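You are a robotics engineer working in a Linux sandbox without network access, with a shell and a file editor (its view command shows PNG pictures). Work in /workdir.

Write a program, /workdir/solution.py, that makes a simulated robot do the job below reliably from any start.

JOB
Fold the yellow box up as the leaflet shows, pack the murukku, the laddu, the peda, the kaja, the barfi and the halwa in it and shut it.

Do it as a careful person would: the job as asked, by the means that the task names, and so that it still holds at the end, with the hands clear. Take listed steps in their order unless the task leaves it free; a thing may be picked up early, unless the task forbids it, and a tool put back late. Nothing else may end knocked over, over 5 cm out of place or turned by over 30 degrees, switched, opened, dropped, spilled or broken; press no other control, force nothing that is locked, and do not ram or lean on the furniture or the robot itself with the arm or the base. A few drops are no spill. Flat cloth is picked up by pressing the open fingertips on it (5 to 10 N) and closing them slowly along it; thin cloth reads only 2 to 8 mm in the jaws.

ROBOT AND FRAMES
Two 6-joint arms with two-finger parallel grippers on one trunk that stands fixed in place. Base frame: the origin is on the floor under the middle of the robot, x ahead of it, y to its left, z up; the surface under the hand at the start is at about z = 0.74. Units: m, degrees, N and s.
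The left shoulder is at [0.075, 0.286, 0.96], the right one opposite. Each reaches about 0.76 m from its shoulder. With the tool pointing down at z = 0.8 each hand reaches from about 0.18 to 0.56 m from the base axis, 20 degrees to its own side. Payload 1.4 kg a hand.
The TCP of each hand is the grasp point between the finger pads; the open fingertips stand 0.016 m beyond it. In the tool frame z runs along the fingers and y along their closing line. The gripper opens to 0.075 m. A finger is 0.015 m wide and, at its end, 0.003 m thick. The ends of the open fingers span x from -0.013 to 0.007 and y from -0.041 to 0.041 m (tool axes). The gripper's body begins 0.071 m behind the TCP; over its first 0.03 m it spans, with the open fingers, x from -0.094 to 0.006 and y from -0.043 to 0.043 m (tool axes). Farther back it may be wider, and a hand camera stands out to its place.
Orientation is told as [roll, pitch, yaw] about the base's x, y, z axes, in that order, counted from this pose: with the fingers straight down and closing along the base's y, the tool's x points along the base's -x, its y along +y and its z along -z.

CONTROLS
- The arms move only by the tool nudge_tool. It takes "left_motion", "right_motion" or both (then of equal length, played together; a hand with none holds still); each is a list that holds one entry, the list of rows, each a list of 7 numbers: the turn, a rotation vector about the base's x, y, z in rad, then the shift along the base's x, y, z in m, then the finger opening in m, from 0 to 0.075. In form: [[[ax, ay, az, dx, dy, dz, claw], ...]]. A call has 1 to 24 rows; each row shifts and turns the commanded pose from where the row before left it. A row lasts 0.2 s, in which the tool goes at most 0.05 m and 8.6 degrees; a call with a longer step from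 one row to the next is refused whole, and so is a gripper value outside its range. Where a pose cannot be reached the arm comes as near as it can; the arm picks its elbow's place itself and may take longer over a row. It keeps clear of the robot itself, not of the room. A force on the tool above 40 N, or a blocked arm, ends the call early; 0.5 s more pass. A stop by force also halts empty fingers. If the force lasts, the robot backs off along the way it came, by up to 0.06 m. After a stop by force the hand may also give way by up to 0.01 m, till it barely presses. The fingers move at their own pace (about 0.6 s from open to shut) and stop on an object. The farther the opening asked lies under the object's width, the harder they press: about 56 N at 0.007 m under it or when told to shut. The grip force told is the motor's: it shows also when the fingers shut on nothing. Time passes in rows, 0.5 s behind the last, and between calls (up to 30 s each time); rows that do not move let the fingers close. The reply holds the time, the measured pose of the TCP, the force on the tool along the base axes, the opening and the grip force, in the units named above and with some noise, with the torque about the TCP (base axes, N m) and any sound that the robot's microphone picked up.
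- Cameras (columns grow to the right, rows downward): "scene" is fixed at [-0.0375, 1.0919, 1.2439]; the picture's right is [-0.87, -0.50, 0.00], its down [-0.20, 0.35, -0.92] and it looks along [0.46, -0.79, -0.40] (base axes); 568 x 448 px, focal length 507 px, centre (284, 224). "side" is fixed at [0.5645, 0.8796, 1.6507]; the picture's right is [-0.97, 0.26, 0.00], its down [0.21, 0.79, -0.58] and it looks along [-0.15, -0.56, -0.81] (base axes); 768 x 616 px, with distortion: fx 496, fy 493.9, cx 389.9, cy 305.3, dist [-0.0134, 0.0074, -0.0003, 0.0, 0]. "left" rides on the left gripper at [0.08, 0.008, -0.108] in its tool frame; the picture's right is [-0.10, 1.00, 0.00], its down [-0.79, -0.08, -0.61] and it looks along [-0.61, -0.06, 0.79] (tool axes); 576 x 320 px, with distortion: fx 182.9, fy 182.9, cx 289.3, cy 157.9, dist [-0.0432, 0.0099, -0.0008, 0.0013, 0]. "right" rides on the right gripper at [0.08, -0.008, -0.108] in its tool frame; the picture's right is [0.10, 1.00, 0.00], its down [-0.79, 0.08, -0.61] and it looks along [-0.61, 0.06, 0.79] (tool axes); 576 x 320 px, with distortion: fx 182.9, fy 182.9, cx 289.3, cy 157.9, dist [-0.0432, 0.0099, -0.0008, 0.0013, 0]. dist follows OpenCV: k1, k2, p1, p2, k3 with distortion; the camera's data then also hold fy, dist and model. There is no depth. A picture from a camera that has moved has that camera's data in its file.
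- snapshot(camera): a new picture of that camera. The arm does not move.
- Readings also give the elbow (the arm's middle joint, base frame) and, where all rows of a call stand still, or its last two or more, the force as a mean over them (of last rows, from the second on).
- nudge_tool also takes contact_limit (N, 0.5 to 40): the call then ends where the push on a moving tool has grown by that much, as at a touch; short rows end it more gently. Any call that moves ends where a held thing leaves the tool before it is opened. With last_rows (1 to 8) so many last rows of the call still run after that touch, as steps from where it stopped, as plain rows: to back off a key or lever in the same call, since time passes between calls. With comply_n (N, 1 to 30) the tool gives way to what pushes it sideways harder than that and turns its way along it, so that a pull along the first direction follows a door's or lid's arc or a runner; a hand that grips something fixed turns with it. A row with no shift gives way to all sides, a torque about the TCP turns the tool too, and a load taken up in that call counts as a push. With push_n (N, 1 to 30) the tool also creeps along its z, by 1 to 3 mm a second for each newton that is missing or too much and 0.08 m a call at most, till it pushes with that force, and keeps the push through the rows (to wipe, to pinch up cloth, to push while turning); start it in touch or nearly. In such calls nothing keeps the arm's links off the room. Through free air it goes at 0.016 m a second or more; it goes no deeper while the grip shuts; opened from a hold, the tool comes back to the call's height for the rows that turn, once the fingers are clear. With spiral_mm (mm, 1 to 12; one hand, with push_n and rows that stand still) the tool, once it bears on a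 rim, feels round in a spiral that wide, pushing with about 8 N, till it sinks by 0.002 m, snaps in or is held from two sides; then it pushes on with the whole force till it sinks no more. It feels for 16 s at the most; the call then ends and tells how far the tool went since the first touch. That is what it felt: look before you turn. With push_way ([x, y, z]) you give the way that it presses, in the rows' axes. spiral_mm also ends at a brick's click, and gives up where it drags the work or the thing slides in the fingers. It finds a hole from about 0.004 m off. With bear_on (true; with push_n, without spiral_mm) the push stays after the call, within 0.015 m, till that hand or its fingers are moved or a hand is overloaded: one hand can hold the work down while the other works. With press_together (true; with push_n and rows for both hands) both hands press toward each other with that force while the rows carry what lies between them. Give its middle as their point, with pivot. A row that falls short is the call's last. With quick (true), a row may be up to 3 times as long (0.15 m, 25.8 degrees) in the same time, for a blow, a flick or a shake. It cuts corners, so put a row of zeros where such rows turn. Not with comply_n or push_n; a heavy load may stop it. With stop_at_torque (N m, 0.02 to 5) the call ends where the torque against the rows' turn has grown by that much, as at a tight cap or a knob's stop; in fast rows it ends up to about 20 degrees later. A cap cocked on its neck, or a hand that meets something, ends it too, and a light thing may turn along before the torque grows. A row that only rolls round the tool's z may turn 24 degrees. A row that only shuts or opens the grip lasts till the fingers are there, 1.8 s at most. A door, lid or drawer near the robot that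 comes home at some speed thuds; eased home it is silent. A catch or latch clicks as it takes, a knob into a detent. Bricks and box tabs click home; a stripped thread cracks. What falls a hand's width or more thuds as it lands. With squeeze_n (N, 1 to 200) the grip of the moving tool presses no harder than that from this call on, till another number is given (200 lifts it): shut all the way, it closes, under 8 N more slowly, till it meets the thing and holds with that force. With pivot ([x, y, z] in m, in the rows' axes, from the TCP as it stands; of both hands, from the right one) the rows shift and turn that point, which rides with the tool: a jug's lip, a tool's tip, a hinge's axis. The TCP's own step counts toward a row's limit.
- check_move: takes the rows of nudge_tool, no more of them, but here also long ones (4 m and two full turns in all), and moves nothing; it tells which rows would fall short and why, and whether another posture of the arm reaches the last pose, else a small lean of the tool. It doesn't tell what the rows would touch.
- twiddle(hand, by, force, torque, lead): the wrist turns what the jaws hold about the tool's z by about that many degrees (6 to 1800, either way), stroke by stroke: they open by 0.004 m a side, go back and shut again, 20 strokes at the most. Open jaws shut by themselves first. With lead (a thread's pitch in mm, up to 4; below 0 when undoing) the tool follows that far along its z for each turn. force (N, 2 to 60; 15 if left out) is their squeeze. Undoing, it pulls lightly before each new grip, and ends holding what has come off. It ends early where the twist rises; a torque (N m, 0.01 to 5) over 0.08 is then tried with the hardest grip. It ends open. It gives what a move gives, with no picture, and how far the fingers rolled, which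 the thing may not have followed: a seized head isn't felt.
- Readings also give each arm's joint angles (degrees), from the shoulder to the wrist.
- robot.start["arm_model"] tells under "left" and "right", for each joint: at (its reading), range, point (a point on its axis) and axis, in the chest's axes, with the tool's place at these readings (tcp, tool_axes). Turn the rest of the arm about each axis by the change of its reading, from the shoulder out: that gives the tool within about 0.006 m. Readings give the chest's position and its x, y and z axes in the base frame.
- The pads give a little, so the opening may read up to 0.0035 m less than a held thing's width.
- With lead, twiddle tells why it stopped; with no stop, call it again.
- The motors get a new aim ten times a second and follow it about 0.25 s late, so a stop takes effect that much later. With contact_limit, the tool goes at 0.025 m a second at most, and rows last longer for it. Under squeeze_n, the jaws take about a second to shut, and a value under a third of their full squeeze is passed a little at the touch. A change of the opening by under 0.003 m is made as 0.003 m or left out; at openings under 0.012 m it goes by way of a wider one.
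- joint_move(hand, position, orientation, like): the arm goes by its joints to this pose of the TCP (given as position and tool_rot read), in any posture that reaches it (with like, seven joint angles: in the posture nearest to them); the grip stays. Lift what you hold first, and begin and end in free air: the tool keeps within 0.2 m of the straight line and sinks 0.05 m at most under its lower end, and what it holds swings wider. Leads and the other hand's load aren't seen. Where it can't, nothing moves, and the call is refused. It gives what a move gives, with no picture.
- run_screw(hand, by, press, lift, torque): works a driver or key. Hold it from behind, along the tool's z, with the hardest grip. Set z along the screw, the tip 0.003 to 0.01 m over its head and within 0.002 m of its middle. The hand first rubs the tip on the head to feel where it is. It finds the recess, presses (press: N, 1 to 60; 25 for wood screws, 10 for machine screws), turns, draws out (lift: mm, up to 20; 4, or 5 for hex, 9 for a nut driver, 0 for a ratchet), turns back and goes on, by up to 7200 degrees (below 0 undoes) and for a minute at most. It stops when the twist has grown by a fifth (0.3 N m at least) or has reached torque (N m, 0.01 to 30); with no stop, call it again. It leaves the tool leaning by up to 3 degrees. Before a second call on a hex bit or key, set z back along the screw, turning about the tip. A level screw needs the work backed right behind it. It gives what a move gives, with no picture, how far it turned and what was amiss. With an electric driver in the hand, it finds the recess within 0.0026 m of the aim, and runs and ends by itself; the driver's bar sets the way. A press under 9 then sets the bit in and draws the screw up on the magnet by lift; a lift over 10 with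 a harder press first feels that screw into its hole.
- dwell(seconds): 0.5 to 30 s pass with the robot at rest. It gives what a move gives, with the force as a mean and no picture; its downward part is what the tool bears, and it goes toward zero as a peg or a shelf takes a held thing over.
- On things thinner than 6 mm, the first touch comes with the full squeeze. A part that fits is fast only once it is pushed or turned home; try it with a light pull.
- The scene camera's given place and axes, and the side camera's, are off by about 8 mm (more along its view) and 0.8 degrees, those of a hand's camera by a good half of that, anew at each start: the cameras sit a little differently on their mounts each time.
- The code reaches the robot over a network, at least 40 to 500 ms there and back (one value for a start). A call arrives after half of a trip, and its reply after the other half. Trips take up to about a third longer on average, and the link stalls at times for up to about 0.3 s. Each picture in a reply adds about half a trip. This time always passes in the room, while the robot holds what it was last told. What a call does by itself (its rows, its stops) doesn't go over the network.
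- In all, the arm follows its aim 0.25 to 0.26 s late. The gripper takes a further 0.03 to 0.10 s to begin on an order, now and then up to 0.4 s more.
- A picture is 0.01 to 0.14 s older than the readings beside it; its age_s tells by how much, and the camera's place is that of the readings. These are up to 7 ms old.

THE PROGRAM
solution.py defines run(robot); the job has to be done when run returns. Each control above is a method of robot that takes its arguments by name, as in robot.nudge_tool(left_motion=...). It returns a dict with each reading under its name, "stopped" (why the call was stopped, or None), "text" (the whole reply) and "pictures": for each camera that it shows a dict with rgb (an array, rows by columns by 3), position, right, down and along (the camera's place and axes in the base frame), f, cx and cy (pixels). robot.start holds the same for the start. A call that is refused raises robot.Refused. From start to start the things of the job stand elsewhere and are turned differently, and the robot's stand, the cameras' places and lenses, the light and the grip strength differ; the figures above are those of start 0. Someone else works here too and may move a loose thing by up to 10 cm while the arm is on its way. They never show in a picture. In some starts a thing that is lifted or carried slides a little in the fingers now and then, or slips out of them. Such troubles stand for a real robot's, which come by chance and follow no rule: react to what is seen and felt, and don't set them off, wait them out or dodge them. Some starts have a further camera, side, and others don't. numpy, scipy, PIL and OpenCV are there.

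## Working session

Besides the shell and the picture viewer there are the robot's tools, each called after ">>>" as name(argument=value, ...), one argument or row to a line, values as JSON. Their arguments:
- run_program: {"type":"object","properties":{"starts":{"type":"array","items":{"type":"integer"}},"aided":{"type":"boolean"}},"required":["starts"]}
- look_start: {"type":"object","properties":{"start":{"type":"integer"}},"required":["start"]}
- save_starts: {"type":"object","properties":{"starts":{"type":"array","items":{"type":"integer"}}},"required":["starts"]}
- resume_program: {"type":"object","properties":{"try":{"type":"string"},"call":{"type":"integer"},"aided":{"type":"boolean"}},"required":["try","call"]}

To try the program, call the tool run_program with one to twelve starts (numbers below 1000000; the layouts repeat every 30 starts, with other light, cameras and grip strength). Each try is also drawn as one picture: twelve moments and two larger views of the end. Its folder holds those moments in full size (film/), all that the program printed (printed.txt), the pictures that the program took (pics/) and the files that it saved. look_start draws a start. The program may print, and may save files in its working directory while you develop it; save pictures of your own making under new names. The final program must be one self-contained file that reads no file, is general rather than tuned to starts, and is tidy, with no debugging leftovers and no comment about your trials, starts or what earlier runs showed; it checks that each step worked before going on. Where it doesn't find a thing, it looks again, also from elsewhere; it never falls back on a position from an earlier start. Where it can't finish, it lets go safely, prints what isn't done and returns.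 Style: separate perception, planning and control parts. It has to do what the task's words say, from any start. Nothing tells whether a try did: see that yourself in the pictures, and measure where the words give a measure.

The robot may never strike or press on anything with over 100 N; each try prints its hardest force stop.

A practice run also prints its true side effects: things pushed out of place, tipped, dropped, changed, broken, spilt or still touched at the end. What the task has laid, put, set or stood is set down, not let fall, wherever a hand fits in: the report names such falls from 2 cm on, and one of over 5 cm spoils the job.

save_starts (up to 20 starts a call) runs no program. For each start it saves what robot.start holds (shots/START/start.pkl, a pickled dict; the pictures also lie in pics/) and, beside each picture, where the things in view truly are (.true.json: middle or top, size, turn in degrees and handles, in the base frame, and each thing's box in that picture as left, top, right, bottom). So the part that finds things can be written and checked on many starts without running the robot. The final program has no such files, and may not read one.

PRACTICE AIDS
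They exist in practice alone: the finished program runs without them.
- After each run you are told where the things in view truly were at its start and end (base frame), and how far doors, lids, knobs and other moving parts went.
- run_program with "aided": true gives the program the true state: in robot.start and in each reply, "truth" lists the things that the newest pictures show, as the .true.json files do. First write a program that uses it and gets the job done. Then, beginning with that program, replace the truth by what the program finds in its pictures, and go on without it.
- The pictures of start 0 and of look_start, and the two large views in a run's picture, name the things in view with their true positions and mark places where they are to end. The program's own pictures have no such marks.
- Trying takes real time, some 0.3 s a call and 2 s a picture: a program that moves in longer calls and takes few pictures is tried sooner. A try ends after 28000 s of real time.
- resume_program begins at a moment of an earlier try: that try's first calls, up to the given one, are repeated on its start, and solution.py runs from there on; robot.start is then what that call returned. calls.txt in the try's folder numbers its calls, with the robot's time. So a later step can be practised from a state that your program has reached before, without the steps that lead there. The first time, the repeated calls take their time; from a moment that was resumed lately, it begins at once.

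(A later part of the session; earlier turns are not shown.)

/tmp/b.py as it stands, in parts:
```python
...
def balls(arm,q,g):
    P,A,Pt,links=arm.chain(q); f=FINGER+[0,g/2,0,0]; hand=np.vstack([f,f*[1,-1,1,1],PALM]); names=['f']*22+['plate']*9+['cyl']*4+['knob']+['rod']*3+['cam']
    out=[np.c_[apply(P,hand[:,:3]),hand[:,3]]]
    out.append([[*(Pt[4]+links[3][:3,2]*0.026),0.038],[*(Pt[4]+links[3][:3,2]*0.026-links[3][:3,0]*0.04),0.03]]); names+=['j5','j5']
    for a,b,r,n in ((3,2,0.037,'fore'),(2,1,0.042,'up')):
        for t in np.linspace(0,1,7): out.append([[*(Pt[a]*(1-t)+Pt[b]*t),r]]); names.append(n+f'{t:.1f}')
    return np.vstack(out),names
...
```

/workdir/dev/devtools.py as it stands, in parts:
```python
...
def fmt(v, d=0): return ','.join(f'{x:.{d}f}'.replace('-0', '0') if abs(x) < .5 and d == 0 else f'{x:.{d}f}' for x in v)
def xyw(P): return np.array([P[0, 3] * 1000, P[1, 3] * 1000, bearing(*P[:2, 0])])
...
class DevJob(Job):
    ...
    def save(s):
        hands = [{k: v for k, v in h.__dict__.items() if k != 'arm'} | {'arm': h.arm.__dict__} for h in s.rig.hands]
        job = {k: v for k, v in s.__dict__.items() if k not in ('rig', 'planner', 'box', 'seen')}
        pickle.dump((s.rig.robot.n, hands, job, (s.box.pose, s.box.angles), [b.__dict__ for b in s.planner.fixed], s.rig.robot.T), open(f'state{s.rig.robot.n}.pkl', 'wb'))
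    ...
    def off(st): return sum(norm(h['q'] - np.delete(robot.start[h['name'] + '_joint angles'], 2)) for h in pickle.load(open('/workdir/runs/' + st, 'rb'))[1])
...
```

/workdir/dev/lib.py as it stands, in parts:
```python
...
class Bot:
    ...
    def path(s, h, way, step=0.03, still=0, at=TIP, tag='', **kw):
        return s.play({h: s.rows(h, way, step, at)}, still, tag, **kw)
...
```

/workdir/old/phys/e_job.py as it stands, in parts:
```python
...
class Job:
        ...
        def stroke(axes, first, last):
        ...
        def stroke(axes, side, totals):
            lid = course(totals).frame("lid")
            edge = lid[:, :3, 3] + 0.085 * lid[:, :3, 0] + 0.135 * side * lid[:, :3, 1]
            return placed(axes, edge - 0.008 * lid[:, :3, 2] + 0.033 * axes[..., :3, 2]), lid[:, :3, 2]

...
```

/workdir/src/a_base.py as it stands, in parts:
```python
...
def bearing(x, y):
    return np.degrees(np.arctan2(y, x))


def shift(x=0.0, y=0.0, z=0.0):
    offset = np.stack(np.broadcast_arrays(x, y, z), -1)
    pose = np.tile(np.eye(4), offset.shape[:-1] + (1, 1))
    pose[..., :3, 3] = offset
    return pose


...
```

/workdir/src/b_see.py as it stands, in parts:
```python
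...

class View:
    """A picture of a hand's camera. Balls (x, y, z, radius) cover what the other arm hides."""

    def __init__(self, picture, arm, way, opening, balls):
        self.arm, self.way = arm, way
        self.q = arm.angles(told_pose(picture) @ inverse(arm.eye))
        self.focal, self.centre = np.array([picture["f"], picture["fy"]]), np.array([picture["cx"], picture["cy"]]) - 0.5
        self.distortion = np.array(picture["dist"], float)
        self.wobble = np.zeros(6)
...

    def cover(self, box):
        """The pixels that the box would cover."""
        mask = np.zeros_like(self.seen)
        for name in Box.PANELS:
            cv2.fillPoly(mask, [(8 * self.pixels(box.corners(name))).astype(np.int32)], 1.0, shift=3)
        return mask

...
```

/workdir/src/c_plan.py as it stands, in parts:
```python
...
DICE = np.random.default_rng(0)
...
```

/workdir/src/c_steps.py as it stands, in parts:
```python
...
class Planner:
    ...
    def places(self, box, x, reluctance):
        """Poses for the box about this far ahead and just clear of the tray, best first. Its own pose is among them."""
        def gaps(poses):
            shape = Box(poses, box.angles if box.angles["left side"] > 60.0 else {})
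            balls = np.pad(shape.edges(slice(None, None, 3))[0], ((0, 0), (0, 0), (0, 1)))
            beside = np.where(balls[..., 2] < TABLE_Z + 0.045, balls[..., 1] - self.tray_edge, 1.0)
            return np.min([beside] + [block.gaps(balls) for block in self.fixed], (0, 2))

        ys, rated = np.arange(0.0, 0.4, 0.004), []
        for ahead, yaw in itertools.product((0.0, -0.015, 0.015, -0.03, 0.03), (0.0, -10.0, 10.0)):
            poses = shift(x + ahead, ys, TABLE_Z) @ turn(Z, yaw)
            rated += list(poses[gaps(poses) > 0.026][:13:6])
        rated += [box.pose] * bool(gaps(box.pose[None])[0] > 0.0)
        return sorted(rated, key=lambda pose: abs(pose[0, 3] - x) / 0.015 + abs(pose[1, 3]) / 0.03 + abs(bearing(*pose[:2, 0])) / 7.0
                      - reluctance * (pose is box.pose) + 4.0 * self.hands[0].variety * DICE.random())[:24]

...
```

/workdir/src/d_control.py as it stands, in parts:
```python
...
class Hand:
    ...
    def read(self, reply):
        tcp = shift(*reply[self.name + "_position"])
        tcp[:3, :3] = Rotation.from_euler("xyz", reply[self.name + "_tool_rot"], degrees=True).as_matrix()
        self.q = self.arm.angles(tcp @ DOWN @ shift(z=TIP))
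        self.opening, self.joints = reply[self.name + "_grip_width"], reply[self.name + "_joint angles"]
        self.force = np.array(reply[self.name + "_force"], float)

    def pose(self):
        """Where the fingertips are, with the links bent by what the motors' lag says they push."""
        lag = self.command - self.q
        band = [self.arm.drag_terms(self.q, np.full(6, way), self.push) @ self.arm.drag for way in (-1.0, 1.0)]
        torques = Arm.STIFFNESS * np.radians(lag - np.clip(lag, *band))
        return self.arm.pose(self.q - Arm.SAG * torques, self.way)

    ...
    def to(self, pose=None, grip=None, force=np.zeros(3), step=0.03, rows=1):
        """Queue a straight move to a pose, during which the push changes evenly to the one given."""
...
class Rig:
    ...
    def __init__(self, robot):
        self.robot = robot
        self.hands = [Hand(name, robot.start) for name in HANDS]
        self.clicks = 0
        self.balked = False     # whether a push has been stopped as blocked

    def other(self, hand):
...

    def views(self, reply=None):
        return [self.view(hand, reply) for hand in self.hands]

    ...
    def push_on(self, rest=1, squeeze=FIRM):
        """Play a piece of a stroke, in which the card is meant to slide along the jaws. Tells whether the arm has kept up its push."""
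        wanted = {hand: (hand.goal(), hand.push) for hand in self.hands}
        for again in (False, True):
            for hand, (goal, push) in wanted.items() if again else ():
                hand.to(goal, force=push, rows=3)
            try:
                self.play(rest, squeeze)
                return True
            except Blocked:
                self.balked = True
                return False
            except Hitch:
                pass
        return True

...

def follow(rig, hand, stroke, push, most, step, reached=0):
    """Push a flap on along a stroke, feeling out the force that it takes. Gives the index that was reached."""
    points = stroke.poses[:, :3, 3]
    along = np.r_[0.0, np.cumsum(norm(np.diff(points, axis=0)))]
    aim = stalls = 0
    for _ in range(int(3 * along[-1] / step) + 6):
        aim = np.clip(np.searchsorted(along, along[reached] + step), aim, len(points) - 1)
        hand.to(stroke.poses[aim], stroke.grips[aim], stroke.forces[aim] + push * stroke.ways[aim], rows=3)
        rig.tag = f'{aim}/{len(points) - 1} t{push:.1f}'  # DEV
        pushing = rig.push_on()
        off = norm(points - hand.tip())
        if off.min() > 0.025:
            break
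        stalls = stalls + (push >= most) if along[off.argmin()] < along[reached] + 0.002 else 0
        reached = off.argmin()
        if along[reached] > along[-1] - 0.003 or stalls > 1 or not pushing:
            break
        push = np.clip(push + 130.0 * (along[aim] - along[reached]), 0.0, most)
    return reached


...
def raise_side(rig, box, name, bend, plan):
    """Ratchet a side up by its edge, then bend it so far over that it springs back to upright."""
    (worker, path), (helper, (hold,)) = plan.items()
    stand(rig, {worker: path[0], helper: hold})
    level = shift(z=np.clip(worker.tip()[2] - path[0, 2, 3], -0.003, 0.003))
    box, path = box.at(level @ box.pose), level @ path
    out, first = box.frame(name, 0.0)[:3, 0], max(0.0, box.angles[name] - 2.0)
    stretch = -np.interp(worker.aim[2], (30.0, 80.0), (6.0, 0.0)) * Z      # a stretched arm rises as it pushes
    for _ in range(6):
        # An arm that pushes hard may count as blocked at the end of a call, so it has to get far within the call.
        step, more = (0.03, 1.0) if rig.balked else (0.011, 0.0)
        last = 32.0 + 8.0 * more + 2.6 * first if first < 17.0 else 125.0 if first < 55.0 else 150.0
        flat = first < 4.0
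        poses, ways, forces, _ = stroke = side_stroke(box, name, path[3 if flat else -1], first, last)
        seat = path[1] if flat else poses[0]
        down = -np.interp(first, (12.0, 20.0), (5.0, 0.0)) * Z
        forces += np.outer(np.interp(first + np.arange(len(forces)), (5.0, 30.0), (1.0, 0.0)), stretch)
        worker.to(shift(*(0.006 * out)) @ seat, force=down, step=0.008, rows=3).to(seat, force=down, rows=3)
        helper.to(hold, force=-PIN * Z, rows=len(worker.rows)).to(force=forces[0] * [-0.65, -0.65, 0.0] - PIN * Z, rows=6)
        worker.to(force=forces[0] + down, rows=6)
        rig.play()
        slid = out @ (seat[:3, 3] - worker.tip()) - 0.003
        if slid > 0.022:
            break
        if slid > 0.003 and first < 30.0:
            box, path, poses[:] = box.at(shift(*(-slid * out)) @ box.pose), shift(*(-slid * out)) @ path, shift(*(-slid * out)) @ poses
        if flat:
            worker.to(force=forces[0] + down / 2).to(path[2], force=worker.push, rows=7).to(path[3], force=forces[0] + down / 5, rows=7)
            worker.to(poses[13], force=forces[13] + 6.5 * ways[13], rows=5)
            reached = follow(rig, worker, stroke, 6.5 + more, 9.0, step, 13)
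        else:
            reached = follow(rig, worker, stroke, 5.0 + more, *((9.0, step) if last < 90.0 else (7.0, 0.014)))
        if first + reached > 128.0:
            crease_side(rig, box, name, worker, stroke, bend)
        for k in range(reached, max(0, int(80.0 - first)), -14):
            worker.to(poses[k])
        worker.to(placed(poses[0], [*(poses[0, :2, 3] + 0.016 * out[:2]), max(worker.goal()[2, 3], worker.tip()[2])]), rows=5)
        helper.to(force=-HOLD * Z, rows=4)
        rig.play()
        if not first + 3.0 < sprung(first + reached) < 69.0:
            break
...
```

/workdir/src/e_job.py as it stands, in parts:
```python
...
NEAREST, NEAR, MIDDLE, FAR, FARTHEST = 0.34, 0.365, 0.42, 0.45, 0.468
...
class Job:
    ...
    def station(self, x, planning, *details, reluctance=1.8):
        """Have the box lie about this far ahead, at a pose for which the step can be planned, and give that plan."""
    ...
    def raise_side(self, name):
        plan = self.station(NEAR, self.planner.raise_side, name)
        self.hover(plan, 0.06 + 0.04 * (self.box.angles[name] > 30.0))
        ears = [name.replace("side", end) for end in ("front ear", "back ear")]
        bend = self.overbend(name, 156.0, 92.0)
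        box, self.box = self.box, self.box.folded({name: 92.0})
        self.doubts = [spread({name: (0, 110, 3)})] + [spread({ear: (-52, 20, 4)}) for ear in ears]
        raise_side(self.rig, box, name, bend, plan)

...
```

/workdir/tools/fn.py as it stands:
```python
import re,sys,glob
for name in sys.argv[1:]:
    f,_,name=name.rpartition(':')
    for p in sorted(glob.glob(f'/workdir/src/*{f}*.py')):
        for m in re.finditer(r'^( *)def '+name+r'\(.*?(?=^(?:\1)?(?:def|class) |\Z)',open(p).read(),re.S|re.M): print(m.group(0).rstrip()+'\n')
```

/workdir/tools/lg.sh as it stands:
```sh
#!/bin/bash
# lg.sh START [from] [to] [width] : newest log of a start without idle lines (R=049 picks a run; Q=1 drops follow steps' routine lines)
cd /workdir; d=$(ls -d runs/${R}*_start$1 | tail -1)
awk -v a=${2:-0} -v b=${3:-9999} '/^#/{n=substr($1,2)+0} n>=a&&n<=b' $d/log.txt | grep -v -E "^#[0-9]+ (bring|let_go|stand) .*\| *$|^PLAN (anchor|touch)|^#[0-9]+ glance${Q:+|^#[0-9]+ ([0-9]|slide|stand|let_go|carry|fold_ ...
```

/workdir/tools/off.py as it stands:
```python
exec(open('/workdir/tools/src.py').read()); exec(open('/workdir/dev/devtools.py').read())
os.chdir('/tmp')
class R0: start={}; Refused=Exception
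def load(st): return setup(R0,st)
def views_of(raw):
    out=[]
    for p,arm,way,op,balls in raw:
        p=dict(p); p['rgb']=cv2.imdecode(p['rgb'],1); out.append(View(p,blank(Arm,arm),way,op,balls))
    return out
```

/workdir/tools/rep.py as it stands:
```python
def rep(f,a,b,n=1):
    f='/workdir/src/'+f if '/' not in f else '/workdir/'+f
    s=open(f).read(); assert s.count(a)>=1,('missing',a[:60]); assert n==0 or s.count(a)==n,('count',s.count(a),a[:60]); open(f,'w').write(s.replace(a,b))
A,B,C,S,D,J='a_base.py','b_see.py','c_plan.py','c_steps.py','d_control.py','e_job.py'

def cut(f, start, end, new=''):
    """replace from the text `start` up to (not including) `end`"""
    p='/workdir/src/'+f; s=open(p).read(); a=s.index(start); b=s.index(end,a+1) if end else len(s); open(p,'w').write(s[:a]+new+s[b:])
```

>>> resume_program(
  try="087_start84",
  call=43,
  aided=true,
)

```text
start 84: the program crashed; ended at 212 s after 50 calls; force stops 0; side effects: none; picture: runs/088_start84/film.png
truly, at the start (base frame, m): yellow box middle [0.305, 0.247, 0.741], turned -80.0 degrees; murukku middle [0.362, 0.005, 0.753], turned -104.0 degrees; yellow box inside top [0.306, 0.248, 0.743], turned -80.0 degrees; laddu middle [0.363, -0.085, 0.761], turned -97.0 degrees; peda middle [0.448, 0.006, 0.753], turned -90.0 degrees; kaja middle [0.449, -0.084, 0.753], turned -83.0 degrees; barfi middle [0.534, 0.007, 0.753], turned -76.0 degrees; halwa middle [0.535, -0.083, 0.754], turned -69.0 degrees; yellow box right side middle [0.326, 0.127, 0.741], turned to 0.0 degrees (shut 90.0, open 0.0); yellow box right front ear middle [0.215, 0.108, 0.741], turned to -0.0 degrees (shut 90.0, open 0.0); yellow box right back ear middle [0.436, 0.147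, 0.741], turned to 0.0 degrees (shut 90.0, open 0.0); yellow box front wall middle [0.194, 0.228, 0.741], turned to -0.0 degrees (shut 90.0, open 0.0); dishcloth middle [0.356, -0.347, 0.759], its own corners [[0.315, -0.324, 0.741], [0.311, -0.403, 0.747], [0.453, -0.394, 0.742], [0.5, -0.271, 0.741]], 27% lying open; yellow box wall top middle [0.166, 0.223, 0.741], turned to -0.0 degrees (shut 90.0, open 0.0); yellow box back wall middle [0.415, 0.267, 0.741], turned to -0.0 degrees (shut 90.0, open 0.0); yellow box inner wall middle [0.138, 0.218, 0.741], turned to -0.0 degrees (shut 90.0, open 0.0)
truly, at the end (base frame, m): yellow box middle [0.357, 0.234, 0.742], turned -86.0 degrees; murukku middle [0.362, 0.005, 0.753], turned -104.0 degrees; yellow box inside top [0.359, 0.234, 0.743], turned -86.0 degrees; laddu middle [0.363, -0.085, 0.761], turned -97.0 degrees; peda middle [0.448, 0.006, 0.753], turned -90.0 degrees; kaja middle [0.449, -0.084, 0.753], turned -83.0 degrees; barfi middle [0.534, 0.007, 0.753], turned -76.0 degrees; halwa middle [0.535, -0.083, 0.754], turned -69.0 degrees; yellow box right side middle [0.365, 0.138, 0.767], turned to 90.4 degrees (shut 90.0, open 0.0); yellow box right front ear middle [0.258, 0.115, 0.767], turned to -30.9 degrees (shut 90.0, open 0.0); yellow box front wall middle [0.245, 0.226, 0.742], turned to 0.0 degrees (shut 90.0, open 0.0); yellow box left side middle [0.348, 0.356, 0.742], turned to 0.0 degrees (shut 90.0, open 0.0); yellow box back wall middle [0.469, 0.243, 0.742], turned to -0.0 degrees (shut 90.0, open 0.0); yellow box right back ear middle [0.473, 0.132, 0.767], turned to -30.9 degrees (shut 90.0, open 0.0); yellow box wall top middle [0.217, 0.223, 0.742], turned to -0.0 degrees (shut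 90.0, open 0.0); yellow box left front ear middle [0.236, 0.347, 0.742], turned to 0.0 degrees (shut 90.0, open 0.0)
truly, parts that move: yellow box right side turns from 90 (shut) to 0 (open) degrees: 0 at the start, 0 to 154.7 on the way, 90.4 at the end; yellow box right front ear turns from 90 (shut) to 0 (open) degrees: -0 at the start, -56.4 to -0 on the way, -30.9 at the end; yellow box right back ear turns from 90 (shut) to 0 (open) degrees: 0 at the start, -56.4 to 0 on the way, -30.9 at the end; yellow box front wall turns from 90 (shut) to 0 (open) degrees: -0 at the start, -0 to -0 on the way, 0 at the end; yellow box wall top turns from 90 (shut) to 0 (open) degrees: -0 at the start, -0 to -0 on the way, -0 at the end; yellow box back wall turns from 90 (shut) to 0 (open) degrees: -0 at the start, -0 to -0 on the way, -0 at the end; yellow box inner wall turns from 90 (shut) to 0 (open) degrees: -0 at the start, -0 to -0 on the way, 0 at the end; yellow box left side turns from 90 (shut) to 0 (open) degrees: 0 at the start, 0 to 0 on the way, 0 at the end
Traceback (most recent call last):
  File "solution.py", line 2399, in run
    job.attempt(functools.partial(job.raise_side, 'right side'), 0); job.look()
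                                                                     ~~~~~~~~^^
  File "solution.py", line 2360, in look
    Job.look(s); s.save()
                 ~~~~~~^^
  File "solution.py", line 2369, in save
    pickle.dump((s.rig.robot.n, hands, job, (s.box.pose, s.box.angles), [b.__dict__ for b in s.planner.fixed], s.rig.robot.T), open(f'state{s.rig.robot.n}.pkl', 'wb'))
    ~~~~~~~~~~~^^^^^^^^^^^^^^^^^^^^^^^^^^^^^^^^^^^^^^^^^^^^^^^^^^^^^^^^^^^^^^^^^^^^^^^^^^^^^^^^^^^^^^^^^^^^^^^^^^^^^^^^^^^^^^^^^^^^^^^^^^^^^^^^^^^^^^^^^^^^^^^^^^^^^^^^
AttributeError: Can't get local object 'run.<locals>.<lambda>'
```

>>> resume_program(
  try="087_start84",
  call=75,
  aided=true,
)

```text
start 84: the program crashed; ended at 219 s after 21 calls; force stops 1, the hardest at 40 N; side effects: none; picture: runs/089_start84/film.png
truly, at the start (base frame, m): yellow box middle [0.305, 0.247, 0.741], turned -80.0 degrees; murukku middle [0.362, 0.005, 0.753], turned -104.0 degrees; yellow box inside top [0.306, 0.248, 0.743], turned -80.0 degrees; laddu middle [0.363, -0.085, 0.761], turned -97.0 degrees; peda middle [0.448, 0.006, 0.753], turned -90.0 degrees; kaja middle [0.449, -0.084, 0.753], turned -83.0 degrees; barfi middle [0.534, 0.007, 0.753], turned -76.0 degrees; halwa middle [0.535, -0.083, 0.754], turned -69.0 degrees; yellow box right side middle [0.326, 0.127, 0.741], turned to 0.0 degrees (shut 90.0, open 0.0); yellow box right front ear middle [0.215, 0.108, 0.741], turned to -0.0 degrees (shut 90.0, open 0.0); yellow box right back ear middle [0.436, 0.147, 0.741], turned to 0.0 degrees (shut 90.0, open 0.0); yellow box front wall middle [0.194, 0.228, 0.741], turned to -0.0 degrees (shut 90.0, open 0.0); dishcloth middle [0.356, -0.347, 0.759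], its own corners [[0.315, -0.324, 0.741], [0.311, -0.403, 0.747], [0.453, -0.394, 0.742], [0.5, -0.271, 0.741]], 27% lying open; yellow box wall top middle [0.166, 0.223, 0.741], turned to -0.0 degrees (shut 90.0, open 0.0); yellow box back wall middle [0.415, 0.267, 0.741], turned to -0.0 degrees (shut 90.0, open 0.0); yellow box inner wall middle [0.138, 0.218, 0.741], turned to -0.0 degrees (shut 90.0, open 0.0)
truly, at the end (base frame, m): yellow box middle [0.378, 0.233, 0.742], turned -89.0 degrees; murukku middle [0.362, 0.005, 0.753], turned -104.0 degrees; yellow box inside top [0.38, 0.233, 0.743], turned -89.0 degrees; laddu middle [0.363, -0.085, 0.761], turned -97.0 degrees; peda middle [0.448, 0.006, 0.753], turned -90.0 degrees; kaja middle [0.449, -0.084, 0.753], turned -83.0 degrees; barfi middle [0.534, 0.007, 0.753], turned -76.0 degrees; halwa middle [0.535, -0.083, 0.754], turned -69.0 degrees; yellow box right side middle [0.379, 0.111, 0.743], turned to 2.3 degrees (shut 90.0, open 0.0); yellow box right front ear middle [0.267, 0.11, 0.743], turned to 0.0 degrees (shut 90.0, open 0.0); yellow box front wall middle [0.266, 0.232, 0.742], turned to 0.0 degrees (shut 90.0, open 0.0); yellow box left side middle [0.377, 0.356, 0.742], turned to 0.0 degrees (shut 90.0, open 0.0); yellow box wall top middle [0.237, 0.232, 0.742], turned to 0.0 degrees (shut 90.0, open 0.0); yellow box back wall middle [0.49, 0.234, 0.742], turned to 0.0 degrees (shut 90.0, open 0.0); yellow box left front ear middle [0.264, 0.354, 0.742], turned to 0.0 degrees (shut 90.0, open 0.0); yellow box right back ear middle [0.491, 0.112, 0.743], turned to 0.0 degrees (shut 90.0, open 0.0)
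truly, parts that move: yellow box right side turns from 90 (shut) to 0 (open) degrees: 0 at the start, 0 to 2.3 on the way, 2.3 at the end; yellow box right front ear turns from 90 (shut) to 0 (open) degrees: -0 at the start, -0 to -0 on the way, 0 at the end; yellow box right back ear turns from 90 (shut) to 0 (open) degrees: 0 at the start, 0 to 0 on the way, 0 at the end; yellow box front wall turns from 90 (shut) to 0 (open) degrees: -0 at the start, -0 to -0 on the way, 0 at the end; yellow box wall top turns from 90 (shut) to 0 (open) degrees: -0 at the start, -0 to -0 on the way, 0 at the end; yellow box back wall turns from 90 (shut) to 0 (open) degrees: -0 at the start, -0 to -0 on the way, 0 at the end; yellow box inner wall turns from 90 (shut) to 0 (open) degrees: -0 at the start, -0 to -0 on the way, 0 at the end; yellow box left side turns from 90 (shut) to 0 (open) degrees: -0 at the start, -0 to -0 on the way, 0 at the end
Traceback (most recent call last):
  File "solution.py", line 2399, in run
    job.attempt(functools.partial(job.raise_side, 'right side'), 0); job.look()
                                                                     ~~~~~~~~^^
  File "solution.py", line 2360, in look
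    Job.look(s); s.save()
                 ~~~~~~^^
  File "solution.py", line 2369, in save
    pickle.dump((s.rig.robot.n, hands, job, (s.box.pose, s.box.angles), [b.__dict__ for b in s.planner.fixed], s.rig.robot.T), open(f'state{s.rig.robot.n}.pkl', 'wb'))
    ~~~~~~~~~~~^^^^^^^^^^^^^^^^^^^^^^^^^^^^^^^^^^^^^^^^^^^^^^^^^^^^^^^^^^^^^^^^^^^^^^^^^^^^^^^^^^^^^^^^^^^^^^^^^^^^^^^^^^^^^^^^^^^^^^^^^^^^^^^^^^^^^^^^^^^^^^^^^^^^^^^^
AttributeError: Can't get local object 'run.<locals>.<lambda>'
```

```bash
cd /workdir; for r in 088 089; do R=$r tools/lg.sh 84 0 999 260 | grep -v "bring\|glance" | sed 's/ l -\?[0-9]*,2[0-9],.*deg\] r / r /' | cut -c1-170 | head -14; done
```

```text
PLAN raise the right side r3:0.14 l67:0.91 gap 28
#49 raise_side r -15,-152,0 e -1,0,1 F 4,-13,6 [r lag 3.5,0.8,-1.2,-13.4,-8.9,3.8 83mm 16.6deg]
LAG  [r lag 3.1,-3.5,-4.4,-9.6,-5.8,3.4 115mm 19.4deg]
#51 STOP 26/32 t6.5 stopped in row 24 (right hand): the arm was blocked (hand on something outside); the commanded pose is now the measured one | 357,235,4 rs=7
#52 raise_side r -15,-168,23 e -1,6,1 F 1,3,-0 [r lag -0.7,-1.8,0.8,0.1,-0.7,-0.8 11mm 0.9deg]
#53 raise_side r -15,-152,2 e -1,-1,0 F -1,-16,10 [r lag 3.4,2.8,-1.1,-11.1,-9.3,3.9 73mm 14.5deg]
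LAG  [r lag 2.2,-3.1,-3.8,-6.7,-4.6,3.4 89mm 15.2deg]
#55 STOP 34/54 t6.0 stopped in row 4 (right hand): the arm was blocked (hand on something outside); the commanded pose is now the measured one | rs=14
#56 raise_side r -15,-168,29 e 0,6,2 F 2,4,-1 [r lag -0.4,-1.9,1.3,-0.4,-0.3,-0.5 10mm 1.0deg]
#57 raise_side r -15,-151,2 e -1,-1,1 F 0,-15,9 [r lag 3.1,2.6,-1.8,-10.0,-8.6,3.9 71mm 13.8deg]
LAG  [r lag 2.1,-2.4,-3.9,-5.6,-3.3,2.9 79mm 13.1deg]
#59 STOP 34/65 t6.0 stopped in row 4 (right hand): the arm was blocked (hand on something outside); the commanded pose is now the measured one | rs=40
#60 raise_side r -15,-167,31 e -1,9,2 F 1,3,0 [r lag -0.6,-1.7,0.9,0.2,0.0,-0.9 11mm 0.6deg] | rs=22
#61 raise_side r -15,-149,5 e 6,-2,-2 F 0,-15,6 [r lag 3.2,1.3,-1.5,-9.3,-8.4,4.4 72mm 13.9deg] | rs=16
PLAN raise the right side r5:0.19 l95:0.98 gap 15
#81 raise_side r -15,-152,0 e -3,2,1 F 0,-17,9 [r lag 3.1,2.5,-0.4,-13.8,-7.8,3.3 73mm 14.3deg]
LAG  [r lag 2.9,-4.4,-4.0,-10.4,-5.2,3.3 121mm 20.4deg]
#83 STOP 26/32 t6.5 stopped in row 24 (right hand): the arm was blocked (hand on something outside); the commanded pose is now the measured one | rs=2
#84 raise_side r -15,-168,16 e -1,6,1 F 1,2,0 [r lag -0.6,-2.1,1.4,-0.6,-0.7,-0.7 11mm 1.2deg]
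#85 raise_side r -15,-152,0 e 10,3,1 F 2,-14,10 [r lag 3.5,2.8,0.1,-12.5,-9.2,3.6 75mm 13.8deg] | rs=1
#87 STOP 46/46 t7.5 row 1 (row 1: the arm would meet the other arm; short by 0.004 m and 0.0 degrees)
#88 push_on r -15,-135,39 e 7,67,39 F 1,3,0 [r lag 0.4,-1.9,1.3,-0.6,0.7,1.3 12mm 1.8deg] | 378,233,1 rs=2
#89 raise_side r -15,-168,77 e 0,2,-3 F 1,1,-1 [r lag -0.1,-1.9,0.3,2.0,1.2,-0.5 14mm 1.4deg]
#96 LOOK 299/300 369,233,0 e 0,0,0 rs=2(+0) rfe=0(+0) rbe=-0(-0)
```

```bash
cd /workdir && python3 - <<'P'
exec(open('/workdir/tools/rep.py').read())
rep(D,'''                self.balked = True
''','')
rep(D,"        self.balked = False     # whether a push has been stopped as blocked\n","")
cut(D,"        # An arm that pushes hard may count as blocked","if first < 17.0","        last = 40.0 + 2.2 * first ")
rep(D,"flat = first < 4.0","flat = first < 9.0")
cut(D,"        if flat:\n            worker.to(force=forces[0] + down / 2)","        if first + reached > 128.0","""        if flat:
            worker.to(force=forces[0] + down / 2).to(path[2], force=worker.push, rows=7).to(path[3], force=forces[0] + down / 5, rows=7)
            worker.to(poses[13], force=forces[13] + 6.5 * ways[13], rows=4)
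        # An arm that still pushes hard at the end of a call may count as blocked, so the first call takes the side well up.
        reached = follow(rig, worker, stroke, 7.0 if flat else 5.5, *((9.0, 0.011) if last < 90.0 else (7.0, 0.014)), int(42.0 - first))
""")
rep(D,"def follow(rig, hand, stroke, push, most, step, reached=0):","def follow(rig, hand, stroke, push, most, step, aim=0):")
rep(D,"    aim = stalls = 0\n","    reached = stalls = 0\n")
rep(D,"stroke.forces[aim] + push * stroke.ways[aim], rows=3)","stroke.forces[aim] + push * stroke.ways[aim], rows=3 + (aim > 20 and not reached))")
P
python3 tools/fn.py c_steps:furnish; cat tools/plans.py | cut -c1-250; R=088 tools/lg.sh 84 62 999 260 | grep -v "bring\|glance" | sed 's/ l -\?[0-9]*,2[0-9],.*deg\] r / r /; s/\[r lag [^ ]*/[/' | cut -c1-110 | head -12
```

```text
    def furnish(self, tray=None, leaflet=None):
        """Take note of where the tray and the leaflet are."""
        if tray is not None:
            self.tray = [Block(tray, TRAY * [-0.51, -0.51, 0.0], TRAY * [0.51, 0.51, 1.0]), Block(tray, [-0.115, -0.07, 0.0], [0.115, 0.075, 0.04])]
            self.tray_edge = apply(tray, TRAY * [[-0.5, 0.5, 0.0], [0.5, 0.5, 0.0]])[:, 1].max()
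        if leaflet is not None:
            self.fixed = [Block(np.eye(4), [leaflet[0] - 0.01, leaflet[1] - 0.005, 0.7], [1.0, 1.2, 1.02])]

# plans.py WHAT RUN.. : plans the step anew from the last state saved before it
exec(open('/workdir/tools/off.py').read())
import glob
what=sys.argv[1]
MARK={'roll':'PLAN roll the','lid':'PLAN lift the lid','tuck':'PLAN crease the tuck','wings':'PLAN crease the wings','lower':'PLAN lower the','tuckin':'PLAN tuck the','tip':'PLAN tip the','rs':'PLAN raise the right','ls':'PLAN raise the left','rfe':'
NAME={v:k for k,v in KEY.items()}
for w in what.split(','):
  print('=====',w)
  for d in sorted(sum((glob.glob(f'/workdir/runs/{r}'+('' if '_' in r else '_start*')) for r in sys.argv[2:]),[])):
    n=None
    for l in open(d+'/log.txt'):
        m=re.match(r'#(\d+) (LOOK|DONE find)',l)
        if m: n=m.group(1)
        if l.startswith(MARK[w]): break
    else: continue
    if not os.path.exists(f'{d}/state{n}.pkl'): continue
    job,rig=load(f'{d[14:]}/state{n}.pkl'); P,box=job.planner,job.box; said=[]; note=lambda *a: said.append(' '.join(map(str,a[1:])))
    x,f,rel={'roll':(FAR,P.roll_front,1.8),'lid':(NEAR,lambda b:P.lift_lid(box,b.pose),0),'tuck':(NEAREST,P.crease_tuck,3),'wings':(NEAREST,P.crease_wings,1.8),'lower':(NEAREST,P.lower_lid,3),'tuckin':(NEAREST,P.tuck_in,4),'tip':(FAR,P.tip_over,1.8),
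      'rs':(NEAR,lambda b:P.raise_side(b,NAME[w]),1.8),'ls':(NEAR,lambda b:P.raise_side(b,NAME[w]),1.8)}.get(w) or (MIDDLE if 'f' in w else NEAR,lambda b:P.fold_ear(b,NAME[w],162.),1.8)
    places=P.places(box,x,rel); t0=time.time()
    try: pose,plan=first_plan(places,lambda p:f(box.at(p))); k=[p is pose for p in places].index(True); res=f"{k}{'*' if pose is box.pose else ' '} {fmt(xyw(pose))} {said[-1]}"
    except Failure: res='NONE'
    print(d[14:].replace('start',''),res,'| was',' '.join(l.split()[-4:]),f'{time.time()-t0:.0f}s',flush=True)
#62 16/104 t6.0 r -15,-143,18 e 6,5,10 F 0,-9,1 [ 62mm 11.1deg] | rs=46
#63 44/104 t4.6 r -15,-124,34 e 6,8,5 F -1,-8,1 [ 26mm 3.8deg] | rs=73
#64 70/104 t3.4 r -15,-102,40 e 5,7,2 F -1,-7,0 [ 16mm 1.6deg] | 357,234,4 rs=97
#65 102/104 t2.6 r -15,-82,35 e 4,-4,5 F -3,-7,3 [ 22mm 1.4deg] | rs=110
#66 104/104 t3.3 r -15,-81,34 e 5,-3,3 F -2,-7,2 [ 24mm 2.2deg] | rs=115
#67 104/104 t3.9 r -15,-81,34 e 5,-3,3 F 1,-4,2 [ 28mm 3.9deg] | rs=116
#68 104/104 t4.4 r -15,-81,34 e 6,1,1 F 0,-3,2 [ 28mm 4.4deg] | rs=123
#69 raise_side r -15,-165,39 e 1,8,2 F 1,4,-1 [ 11mm 0.6deg] | rs=69
#70 raise_side r -15,-122,41 e 2,2,-5 F -2,-3,1 [ 20mm 2.4deg] | rs=70
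#71 16/82 t6.0 r -15,-108,45 e 1,6,-4 F -2,-5,0 [ 11mm 1.3deg] | rs=90
#72 41/82 t5.3 r -15,-88,44 e 1,7,0 F -2,-7,1 [ 17mm 1.8deg] | rs=115
#73 69/82 t4.4 r -15,-71,33 e 1,3,2 F -2,-6,3 [ 24mm 1.8deg] | rbe=-1 rfe=-1 rs=135
```

```bash
cd /workdir && python3 - <<'P'
exec(open('/workdir/tools/rep.py').read())
rep(D,"rows=3 + (aim > 20 and not reached))","rows=3)")
rep(D,"6.5 * ways[13], rows=4)","6.5 * ways[13], rows=5)")
rep(S,"[0.5, 0.5, 0.0]])[:, 1].max()","[0.5, 0.5, 0.0]]).T[:2]")
rep(S,"balls[..., 1] - self.tray_edge, 1.0)","balls[..., 1] - np.interp(balls[..., 0], *self.tray_edge), 1.0)")
rep(S,"(0.0, -10.0, 10.0)):\n            poses = shift(x + ahead","(0.0, 5.0, -10.0, 10.0)):\n            poses = shift(x + ahead")
cut(S,"        return sorted(rated, key=lambda pose:","    def views(","""        costs = [abs(pose[0, 3] - x) / 0.015 + abs(pose[1, 3]) / 0.03 + max(pose[1, 3] - 0.22, 0.0) / 0.012 + abs(bearing(*pose[:2, 0])) / 7.0
                 - reluctance * (pose is box.pose) + 4.0 * self.hands[0].variety * DICE.random() for pose in rated]
        return [rated[k] for k in np.argsort(costs)[:40]]

""")
rep(J,"        plan = self.station(NEAR, self.planner.raise_side, name)\n","""        far_left = name == "right side" and self.planner.tray_edge[1].max() > 0.0
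        plan = self.station(NEAR - 0.018 * far_left, self.planner.raise_side, name)
""")
s=open('tools/plans.py').read()
s=s.replace("'tip':(FAR,P.tip_over,1.8)","'tip':(FARTHEST,P.tip_over,1.0)").replace("'rs':(NEAR,","'rs':(NEAR-0.018*(P.tray_edge[1].max()>0),")
open('tools/plans.py','w').write(s)
P
grep -n tray_edge src/*.py | cut -c1-170; python3 tools/plans.py rs,ls,rfe,rbe,tip,roll 087_start70 087_start80 087_start84 087_start64 087_start66 076_start31 076_start48 076_start54 2>&1 | cut -c1-120
```

```text
src/c_steps.py:227:        self.fixed, self.tray, self.tray_edge = [], [], None
src/c_steps.py:233:            self.tray_edge = apply(tray, TRAY * [[-0.5, 0.5, 0.0], [0.5, 0.5, 0.0]]).T[:2]
src/c_steps.py:245:            beside = np.where(balls[..., 2] < TABLE_Z + 0.045, balls[..., 1] - np.interp(balls[..., 0], *self.tray_edge), 1.0)
src/e_job.py:229:        far_left = name == "right side" and self.planner.tray_edge[1].max() > 0.0
===== rs
076_31 0  347,240,0 r4:0.26 l98:0.96 gap 24 | was r6:0.12 l97:0.96 gap 27 0s
076_48 0  347,244,0 r4:-0.21 l68:0.91 gap 29 | was r5:0.15 l67:0.91 gap 28 0s
076_54 0  347,236,0 r3:0.22 l68:0.91 gap 31 | was r5:-0.00 l95:0.98 gap 15 0s
087_64 0  347,188,0 r0:0.50 l343:0.94 gap 26 | was r3:0.61 l100:0.95 gap 23 0s
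087_66 0  347,188,0 r0:0.58 l66:0.91 gap 33 | was r1:0.49 l344:0.94 gap 25 1s
087_70 2  362,244,0 r5:0.03 l97:0.96 gap 20 | was r5:-0.87 l66:0.90 gap 32 1s
087_80 0  347,224,5 r3:0.63 l340:0.95 gap 29 | was r4:-0.23 l67:0.91 gap 36 1s
087_84 0  347,236,0 r3:0.22 l67:0.91 gap 27 | was r4:0.14 l96:0.96 gap 12 1s
===== ls
076_31 0* 367,244,-1 l0:0.88 r387:0.95 gap 26 | was l0:0.88 r387:0.95 gap 26 0s
076_48 0* 371,248,-1 l0:0.88 r429:0.85 gap 24 | was l0:0.88 r429:0.85 gap 24 0s
087_64 0* 365,194,11 l0:0.46 r388:0.95 gap 26 | was l0:0.46 r388:0.95 gap 26 0s
087_66 0* 366,191,-4 l0:0.88 r422:0.88 gap 23 | was l0:0.88 r422:0.88 gap 23 0s
087_70 0* 354,244,2 l0:0.68 r388:0.94 gap 25 | was l0:0.68 r388:0.94 gap 25 0s
087_80 0  365,260,10 l0:0.04 r387:0.91 gap 30 | was l0:0.87 r453:0.78 gap 37 0s
===== rfe
076_31 0  420,232,0 r154:0.14 l323:1.00 gap 32 | was r154:0.14 l323:1.00 gap 32 2s
087_64 0  420,180,0 r152:0.24 l327:1.00 gap 26 | was r152:0.26 l327:1.00 gap 26 2s
087_66 0  420,180,0 r152:-0.11 l254:0.98 gap 32 | was r152:-0.11 l254:0.98 gap 32 2s
087_70 0  420,228,5 r152:-0.45 l327:1.00 gap 30 | was r154:0.37 l323:1.00 gap 30 2s
087_80 0  420,260,10 r192:0.10 l322:1.00 gap 35 | was r193:0.34 l327:1.00 gap 44 2s
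===== rbe
076_31 0  365,216,5 r539:-3.07 l253:0.98 gap 37 | was r539:-2.75 l251:0.98 gap 37 2s
087_64 0  365,180,0 r308:-2.48 l255:0.98 gap 39 | was r308:-2.48 l255:0.98 gap 39 2s
087_66 0  365,180,0 r406:-2.57 l249:0.98 gap 45 | was r406:-2.57 l249:0.98 gap 45 2s
087_70 0  365,216,10 r539:-3.04 l253:0.98 gap 37 | was r483:-2.63 l325:1.00 gap 39 2s
087_80 0  365,208,10 r539:-3.03 l253:0.98 gap 38 | was r366:-0.53 l327:1.00 gap 54 2s
===== tip
076_31 0  468,220,5 r 7 0.84 | was box r 0 0.29 0s
087_64 0  468,172,0 l 0 0.79 | was box l 0 0.79 0s
087_66 0  468,180,0 l 102 0.5 | was box l 102 0.5 0s
087_70 0  468,212,10 l 1 0.89 | was box l 90 0.78 0s
087_80 0  468,212,10 l 3 0.91 | was box l 103 0.47 0s
===== roll
076_31 0* 441,220,7 l13:0.27 r3578:0.16 gap 10 | was l13:0.27 r3578:0.16 gap 10 2s
087_64 0  450,164,0 l29:0.71 r3393:0.72 gap 34 | was l28:0.87 r3642:0.66 gap 31 2s
087_66 0* 469,173,-4 l24:0.95 r3618:0.54 gap 29 | was l24:0.95 r3618:0.54 gap 27 2s
087_70 0  450,212,10 l24:0.95 r3578:0.16 gap 17 | was l28:0.97 r3578:0.15 gap 37 2s
087_80 0  450,212,10 l24:0.79 r3578:0.16 gap 17 | was l28:0.93 r3882:0.15 gap 39 2s
```

```bash
cd /workdir && python3 tools/fn.py b_see:find_tray b_see:gather_sweets b_see:find_sweets | cut -c1-200; python3 - <<'P'
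import pickle,glob,re,numpy as np
exec(open('/workdir/tools/off.py').read())
for d in sorted(glob.glob('/workdir/runs/087_start*')+glob.glob('/workdir/runs/076_start*')):
    T=[]
    for f in sorted(glob.glob(d+'/state*.pkl'),key=lambda f:int(re.findall(r'\d+',f)[-1])):
        T.append(xyw(pickle.load(open(f,'rb'))[2]['tray']))
    if T: T=np.array(T); print(d[14:],fmt(np.median(T,0)),'dev',fmt(np.abs(T-np.median(T,0)).max(0)),end=' | ')
P
R=087 tools/lg.sh 80 30 200 | grep "LOOK\|PLAN raise" | cut -c1-90 | head; ls runs/087_start78/ runs/087_start78/pics | tr '\n' ' ' | cut -c1-600
```

```text
def find_tray(views):
    """The tray's pose, or None if it isn't seen whole."""
    cells = table_cells(TABLE_Z + TRAY[2] - 0.002)
    for outline in patches(colour_share(views, "tray", cells) >= 0.5, 3)[:2]:
        centre, size, angle = cv2.minAreaRect(cells[outline[:, 1], outline[:, 0], :2].astype(np.float32))
        if np.abs(np.sort(size)[::-1] - TRAY[:2]).max() < 0.016:
            return shift(*centre, TABLE_Z) @ turn(Z, wrap(angle + 90.0 * (size[0] < size[1]), 180.0))
    return None

def gather_sweets(views, box, tray, known, lifted):
    """The least doubtful find of each sweet. Only sweets lie on the tray, whereas in the box bits of card can pass for one."""
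    finds, found = [], {}
    for view in views:
        for name, (doubt, pose) in find_sweets(view, box, tray, known).items():
            on_tray = (np.abs(inverse(tray) @ pose)[:2, 3] < TRAY[:2] / 2).all()
            if name in lifted or not box.holds(pose):
                finds.append((doubt - 1.7 * on_tray + box.holds(pose), name, pose))
    for doubt, name, pose in sorted(finds, key=lambda find: find[0]):
        if all(norm((pose - other)[:3, 3]) > 0.025 for _, other in found.values()):
            found.setdefault(name, (doubt, pose))
    return found

def find_sweets(view, box, tray, known):
    """The sweets that a picture shows whole: how doubtful each is, and its pose. Known poses help to tell them apart."""
    inner = cv2.erode(view.seen, np.ones((3, 3), np.uint8))
    mask = cv2.morphologyEx(view.coloured("brown", "cream", "white", "red"), cv2.MORPH_CLOSE, np.ones((3, 3), np.uint8))
    cover, fits = view.cover(box), []
    for outline in patches(mask, 7):
        place = view.point(outline.mean(0), TRAY_Z)
        if inner[outline[:, 1], outline[:, 0]].all() and norm(place - view.pose[:3, 3]) < 0.5 and place[1] > tray[1, 3] - 0.17:
            inside = cv2.erode(cv2.fillPoly(np.zeros_like(mask), [outline], 1), np.ones((5, 5), np.uint8))
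            tint, on_card = np.median(view.tint[inside > 0], 0), cover[inside > 0].mean() > 0.6
            for name, look in LOOKS.items():
                pose, misfit = fit_sweet(view, name, outline)
                strayed = min(norm((pose - known.get(name, pose))[:3, 3]) / 0.03, 1.5)
                doubt = norm([misfit / 0.0015, strayed, *(tint - look[:2]) / (0.04 + 0.12 * np.abs(look[:2]))])
                fits.append((doubt if on_card == box.holds(pose) else np.inf, pose))
    doubts = np.minimum(np.reshape([doubt for doubt, _ in fits], (-1, len(LOOKS))), 4.0)
    return {list(LOOKS)[k]: fits[patch * len(LOOKS) + k] for patch, k in zip(*linear_sum_assignment(doubts)) if doubts[patch, k] < 4.0}

076_start31 432,-32,0 dev 4,4,4 | 076_start33 557,-86,0 dev 13,9,11 | 076_start35 480,-140,0 dev 2,4,3 | 076_start37 480,-86,0 dev 4,6,4 | 076_start38 448,-236,-4 dev 2,7,4 | 076_start40 425,-29,6 dev 1,6,2 | 076_start41 428,-134,0 dev 2,6,2 | 076_start48 500,-30,0 dev 2,10,3 | 076_start50 486,-34,9 dev 3,7,5 | 076_start51 526,-184,0 dev 4,6,5 | 076_start54 440,-38,0 dev 4,2,0 | 076_start56 482,-182,0 dev 4,6,3 | 087_start60 428,-136,0 dev 6,6,3 | 087_start62 542,-84,1 dev 2,4,3 | 087_start64 479,-87,-2 dev 3,5,2 | 087_start66 426,-84,0 dev 2,5,1 | 087_start69 444,-136,-1 dev 2,6,3 | 087_start70 424,-30,6 dev 4,5,6 | 087_start72 442,-232,2 dev 2,4,4 | 087_start73 506,-232,2 dev 2,8,6 | 087_start75 532,-228,0 dev 3,6,5 | 087_start80 485,-34,9 dev 4,23,11 | 087_start84 440,-38,0 dev 2,2,1 | LOOK box 345,247,2 gauge -3.0,0.5,-0.2 tray 485,-39,10 2,1
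PLAN raise the right side r4:-0.23 l67:0.91 gap 36
#45 LOOK 270/271 345,247,2 e 1,0,0 rs=38(-1) rfe=1(+1) rbe=0(+0)
PLAN raise the right side r4:-0.37 l70:0.88 gap 51
#81 LOOK 348/363 345,248,2 e 1,0,0 rs=89(-1) rfe=-33(-1) rbe=-32(+0)
PLAN raise the left side l0:0.87 r453:0.78 gap 37
#92 LOOK 320/329 367,303,2 e -1,0,0 
PLAN raise the left side l0:0.81 r453:0.78 gap 37
#105 LOOK 350/356 367,307,2 e 0,0,0 ls=-0(-0) lfe=1(+0) lbe=-0(-0)
PLAN raise the left side l0:0.82 r456:0.76 gap 44
runs/087_start78/: calls.txt film film.png log.txt pics printed.txt raw.pkl solution.py  runs/087_start78/pics: 000_left.json 000_left.png 000_right.json 000_right.png 000_scene.json 000_scene.png 000_side.json 000_side.png 004_left.json 004_left.png 005_right.json 005_right.png 008_left.json 008_left.png 009_right.json 009_right.png 011_left.json 011_left.png 012_right.json 012_right.png 015_left.json 015_left.png 016_right.json 016_right.png 018_left.json 018_left.png 019_right.json 019_right.png 022_left.json 022_left.png 023_right.json 023_right.png 025_left.json 025_left.png 026_right.jso
```

```bash
cd /workdir && sed -n 1,10p src/b_see.py | cut -c1-220; python3 - <<'P'
import re
s=open('/workdir/src/b_see.py').read()
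i=s.index('class View'); j=s.index('    def cover')
print(s[i:j][:4200])
P
python3 tools/fn.py b_see:colour_share b_see:table_cells b_see:patches; grep -n "^TRAY" src/*.py; python3 - <<'P'
from PIL import Image
import glob
f=sorted(glob.glob('/workdir/runs/087_start78/pics/0[0-3]*right.png'))[2:8]
im=Image.new('RGB',(576*2,320*3))
for k,p in enumerate(f): im.paste(Image.open(p),(576*(k%2),320*(k//2)))
im.save('/workdir/view/a.png')
P
```

```text
# ======================================================================== perception

# Colours as log(red / green) and log(blue / green).
TINTS = [("table", -0.09, -0.11), ("tray", 0.28, -0.02), ("tray", 0.42, 0.0), ("white", 0.0, -0.05), ("cream", 0.09, -0.29),
         ("red", 0.78, -0.25), ("brown", 0.31, -0.62), ("brown", 0.34, -0.88), ("brown", 0.44, -0.7),
         ("card", 0.14, -0.72), ("card", 0.19, -0.92), ("card", 0.25, -1.2)]
# For each sweet: its colour, and how square it is from above and from the side (2 is round).
LOOKS = {"murukku": (0.31, -0.64, 2, 2), "laddu": (0.33, -0.9, 2, 2), "peda": (0.09, -0.3, 2, 3),
         "kaja": (0.39, -0.6, 3, 5), "barfi": (0.02, -0.1, 8, 12), "halwa": (0.82, -0.33, 8, 6)}
CELL = 0.004                    # width of the cells into which the table top is divided
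class View:
    """A picture of a hand's camera. Balls (x, y, z, radius) cover what the other arm hides."""

    def __init__(self, picture, arm, way, opening, balls):
        self.arm, self.way = arm, way
        self.q = arm.angles(told_pose(picture) @ inverse(arm.eye))
        self.focal, self.centre = np.array([picture["f"], picture["fy"]]), np.array([picture["cx"], picture["cy"]]) - 0.5
        self.distortion = np.array(picture["dist"], float)
        self.wobble = np.zeros(6)
        self.settle()
        red, green, blue = cv2.split(cv2.GaussianBlur(np.asarray(picture["rgb"], np.float32), (0, 0), 0.8) + 4.0)
        self.tint = np.log(np.dstack([red / green, blue / green]))
        self.seen = self.unhidden(opening, balls)
        self.tint -= self.cast()
        self.chroma = red - blue
        self.yellow = np.where(self.tint[..., 1] < -0.48, 1.0, -1.0) * self.seen
        shade, disc = np.log(np.maximum(self.chroma, 4.0)), cv2.getStructuringElement(cv2.MORPH_ELLIPSE, (9, 9))
        card = cv2.morphologyEx(np.maximum(self.yellow, 0.0), cv2.MORPH_CLOSE, disc)
        self.grooves = cv2.morphologyEx(shade, cv2.MORPH_BLACKHAT, disc) * card
        self.slopes = (cv2.Sobel(shade, -1, 1, 0) + 1j * cv2.Sobel(shade, -1, 0, 1)) / 8.0 * cv2.erode(card, np.ones((5, 5)))

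    def camera(self, errors, wobble):
        return self.arm.camera(self.q, self.way, errors) @ shift(*wobble[:3]) @ turn_by(wobble[3:])

    def settle(self):
        self.pose = self.camera(self.arm.errors, self.wobble)

    def cast(self):
        """The picture's colour cast, judged by the table top."""
        cells = table_cells(TABLE_Z)[:130:3, 40:-40:3]
        cells = cells[self.sample(self.seen, cells) > 0.0]
        casts = np.transpose([self.sample(self.tint[..., k], cells) for k in range(2)]) - TINTS[0][1:]
        casts = casts[norm(casts) < 0.22]
        return np.median(casts, 0) if len(casts) > 60 else 0.0

    def unhidden(self, opening, balls):
        mask = np.ones(self.tint.shape[:2], np.uint8)
        finger = np.array([(0.004, 0, 0.002), (-0.01, 0, 0.002), (0.006, 0.022, -0.076), (0.006, 0, -0.076), (-0.09, 0, -0.071),
                           (-0.09, 0.02, -0.076)]) + opening / 2 * Y
        palm = np.transpose(grid((0.006, -0.05), (-0.046, 0.046), (-0.073, -0.136)))
        for part in (finger, finger * [1, -1, 1], palm):
            cv2.fillConvexPoly(mask, cv2.convexHull(self.pixels(apply(self.arm.pose(self.q, self.way), part)).astype(np.int32)), 0)
        for ball in balls[apply(inverse(self.pose), balls[:, :3])[:, 2] > 0.02]:
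            rim = ball[:3] + (ball[3] + 0.008) * unit(np.transpose(grid(*[(-1, 0, 1)] * 3)))
            cv2.fillConvexPoly(mask, cv2.convexHull(self.pixels(rim).astype(np.int32)), 0)
        return cv2.erode(mask, np.ones((13, 13), np.uint8), borderValue=0).astype(np.float32)

    def pixels(self, points):
        local = (points - self.pose[:3, 3]) @ self.pose[:3, :3]
        x, y = np.moveaxis(local[..., :2] / np.maximum(local[..., 2:], 0.2 * norm(local)[..., None]), -1, 0)
        (k1, k2, p1, p2, k3), square = self.distortion, np.minimum(x * x + y * y, 4.0)
        gain = 1.0 + square * (k1 + square * (k2 + square * k3))
        return self.centre + self.focal * np.stack([x * gain + 2 * p1 * x * y + p2 * (square + 2 * x * x),
                                                    y * gain + 2 * p2 * x * y + p1 * (square + 2 * y * y)], -1)

    def point(self, pixel, height):
        """What a pixel shows if it lies at that height."""
        flat = cv2.undistortPoints(((pixel - self.centre) / self.focal).reshape(1, 1, 2), np.eye(3), self.distortion)
        ray = self.pose[:3, :3] @ np.r_[flat.ravel(), 1.0]
        return self.pose[:3, 3] + ray * (height - self.pose[2, 3]) / min(ray[2], -1e-3)

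    def sample(self, image, points, order=0):
        return map_coordinates(image, np.moveaxis(self.pixels(points)[..., ::-1], -1, 0), order=order)

    def labels(self):
        return cdist(self.tint.reshape(-1, 2), [tint[1:] for tint in TINTS]).argmin(1).reshape(self.seen.shape)

    def coloured(self, *colours):
        return np.array([tint[0] in colours for tint in TINTS
def colour_share(views, colour, cells):
    """The share of the views of each cell in which it has that colour; nan where no view shows it."""
    seen = sum(view.sample(view.seen, cells) for view in views)
    return sum(view.sample(view.coloured(colour), cells) for view in views) / np.where(seen > 0.0, seen, np.nan)

def table_cells(height):
    x, y = np.mgrid[0.2:0.85:CELL, -0.6:0.75:CELL]
    return np.dstack([x, y, np.full(x.shape, height)])

def patches(mask, least):
    """The outlines of the patches in a mask that are at least so many pixels wide, largest first."""
    mask = cv2.morphologyEx(mask.astype(np.uint8), cv2.MORPH_OPEN, cv2.getStructuringElement(cv2.MORPH_ELLIPSE, (least, least)))
    outlines = cv2.findContours(mask, cv2.RETR_EXTERNAL, cv2.CHAIN_APPROX_NONE)[0]
    return [outline[:, 0] for outline in sorted(outlines, key=cv2.contourArea, reverse=True)]

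src/a_base.py:345:TRAY = np.array([0.28, 0.20, 0.014])
src/a_base.py:346:TRAY_Z = TABLE_Z + 0.004    # the tray's floor
```

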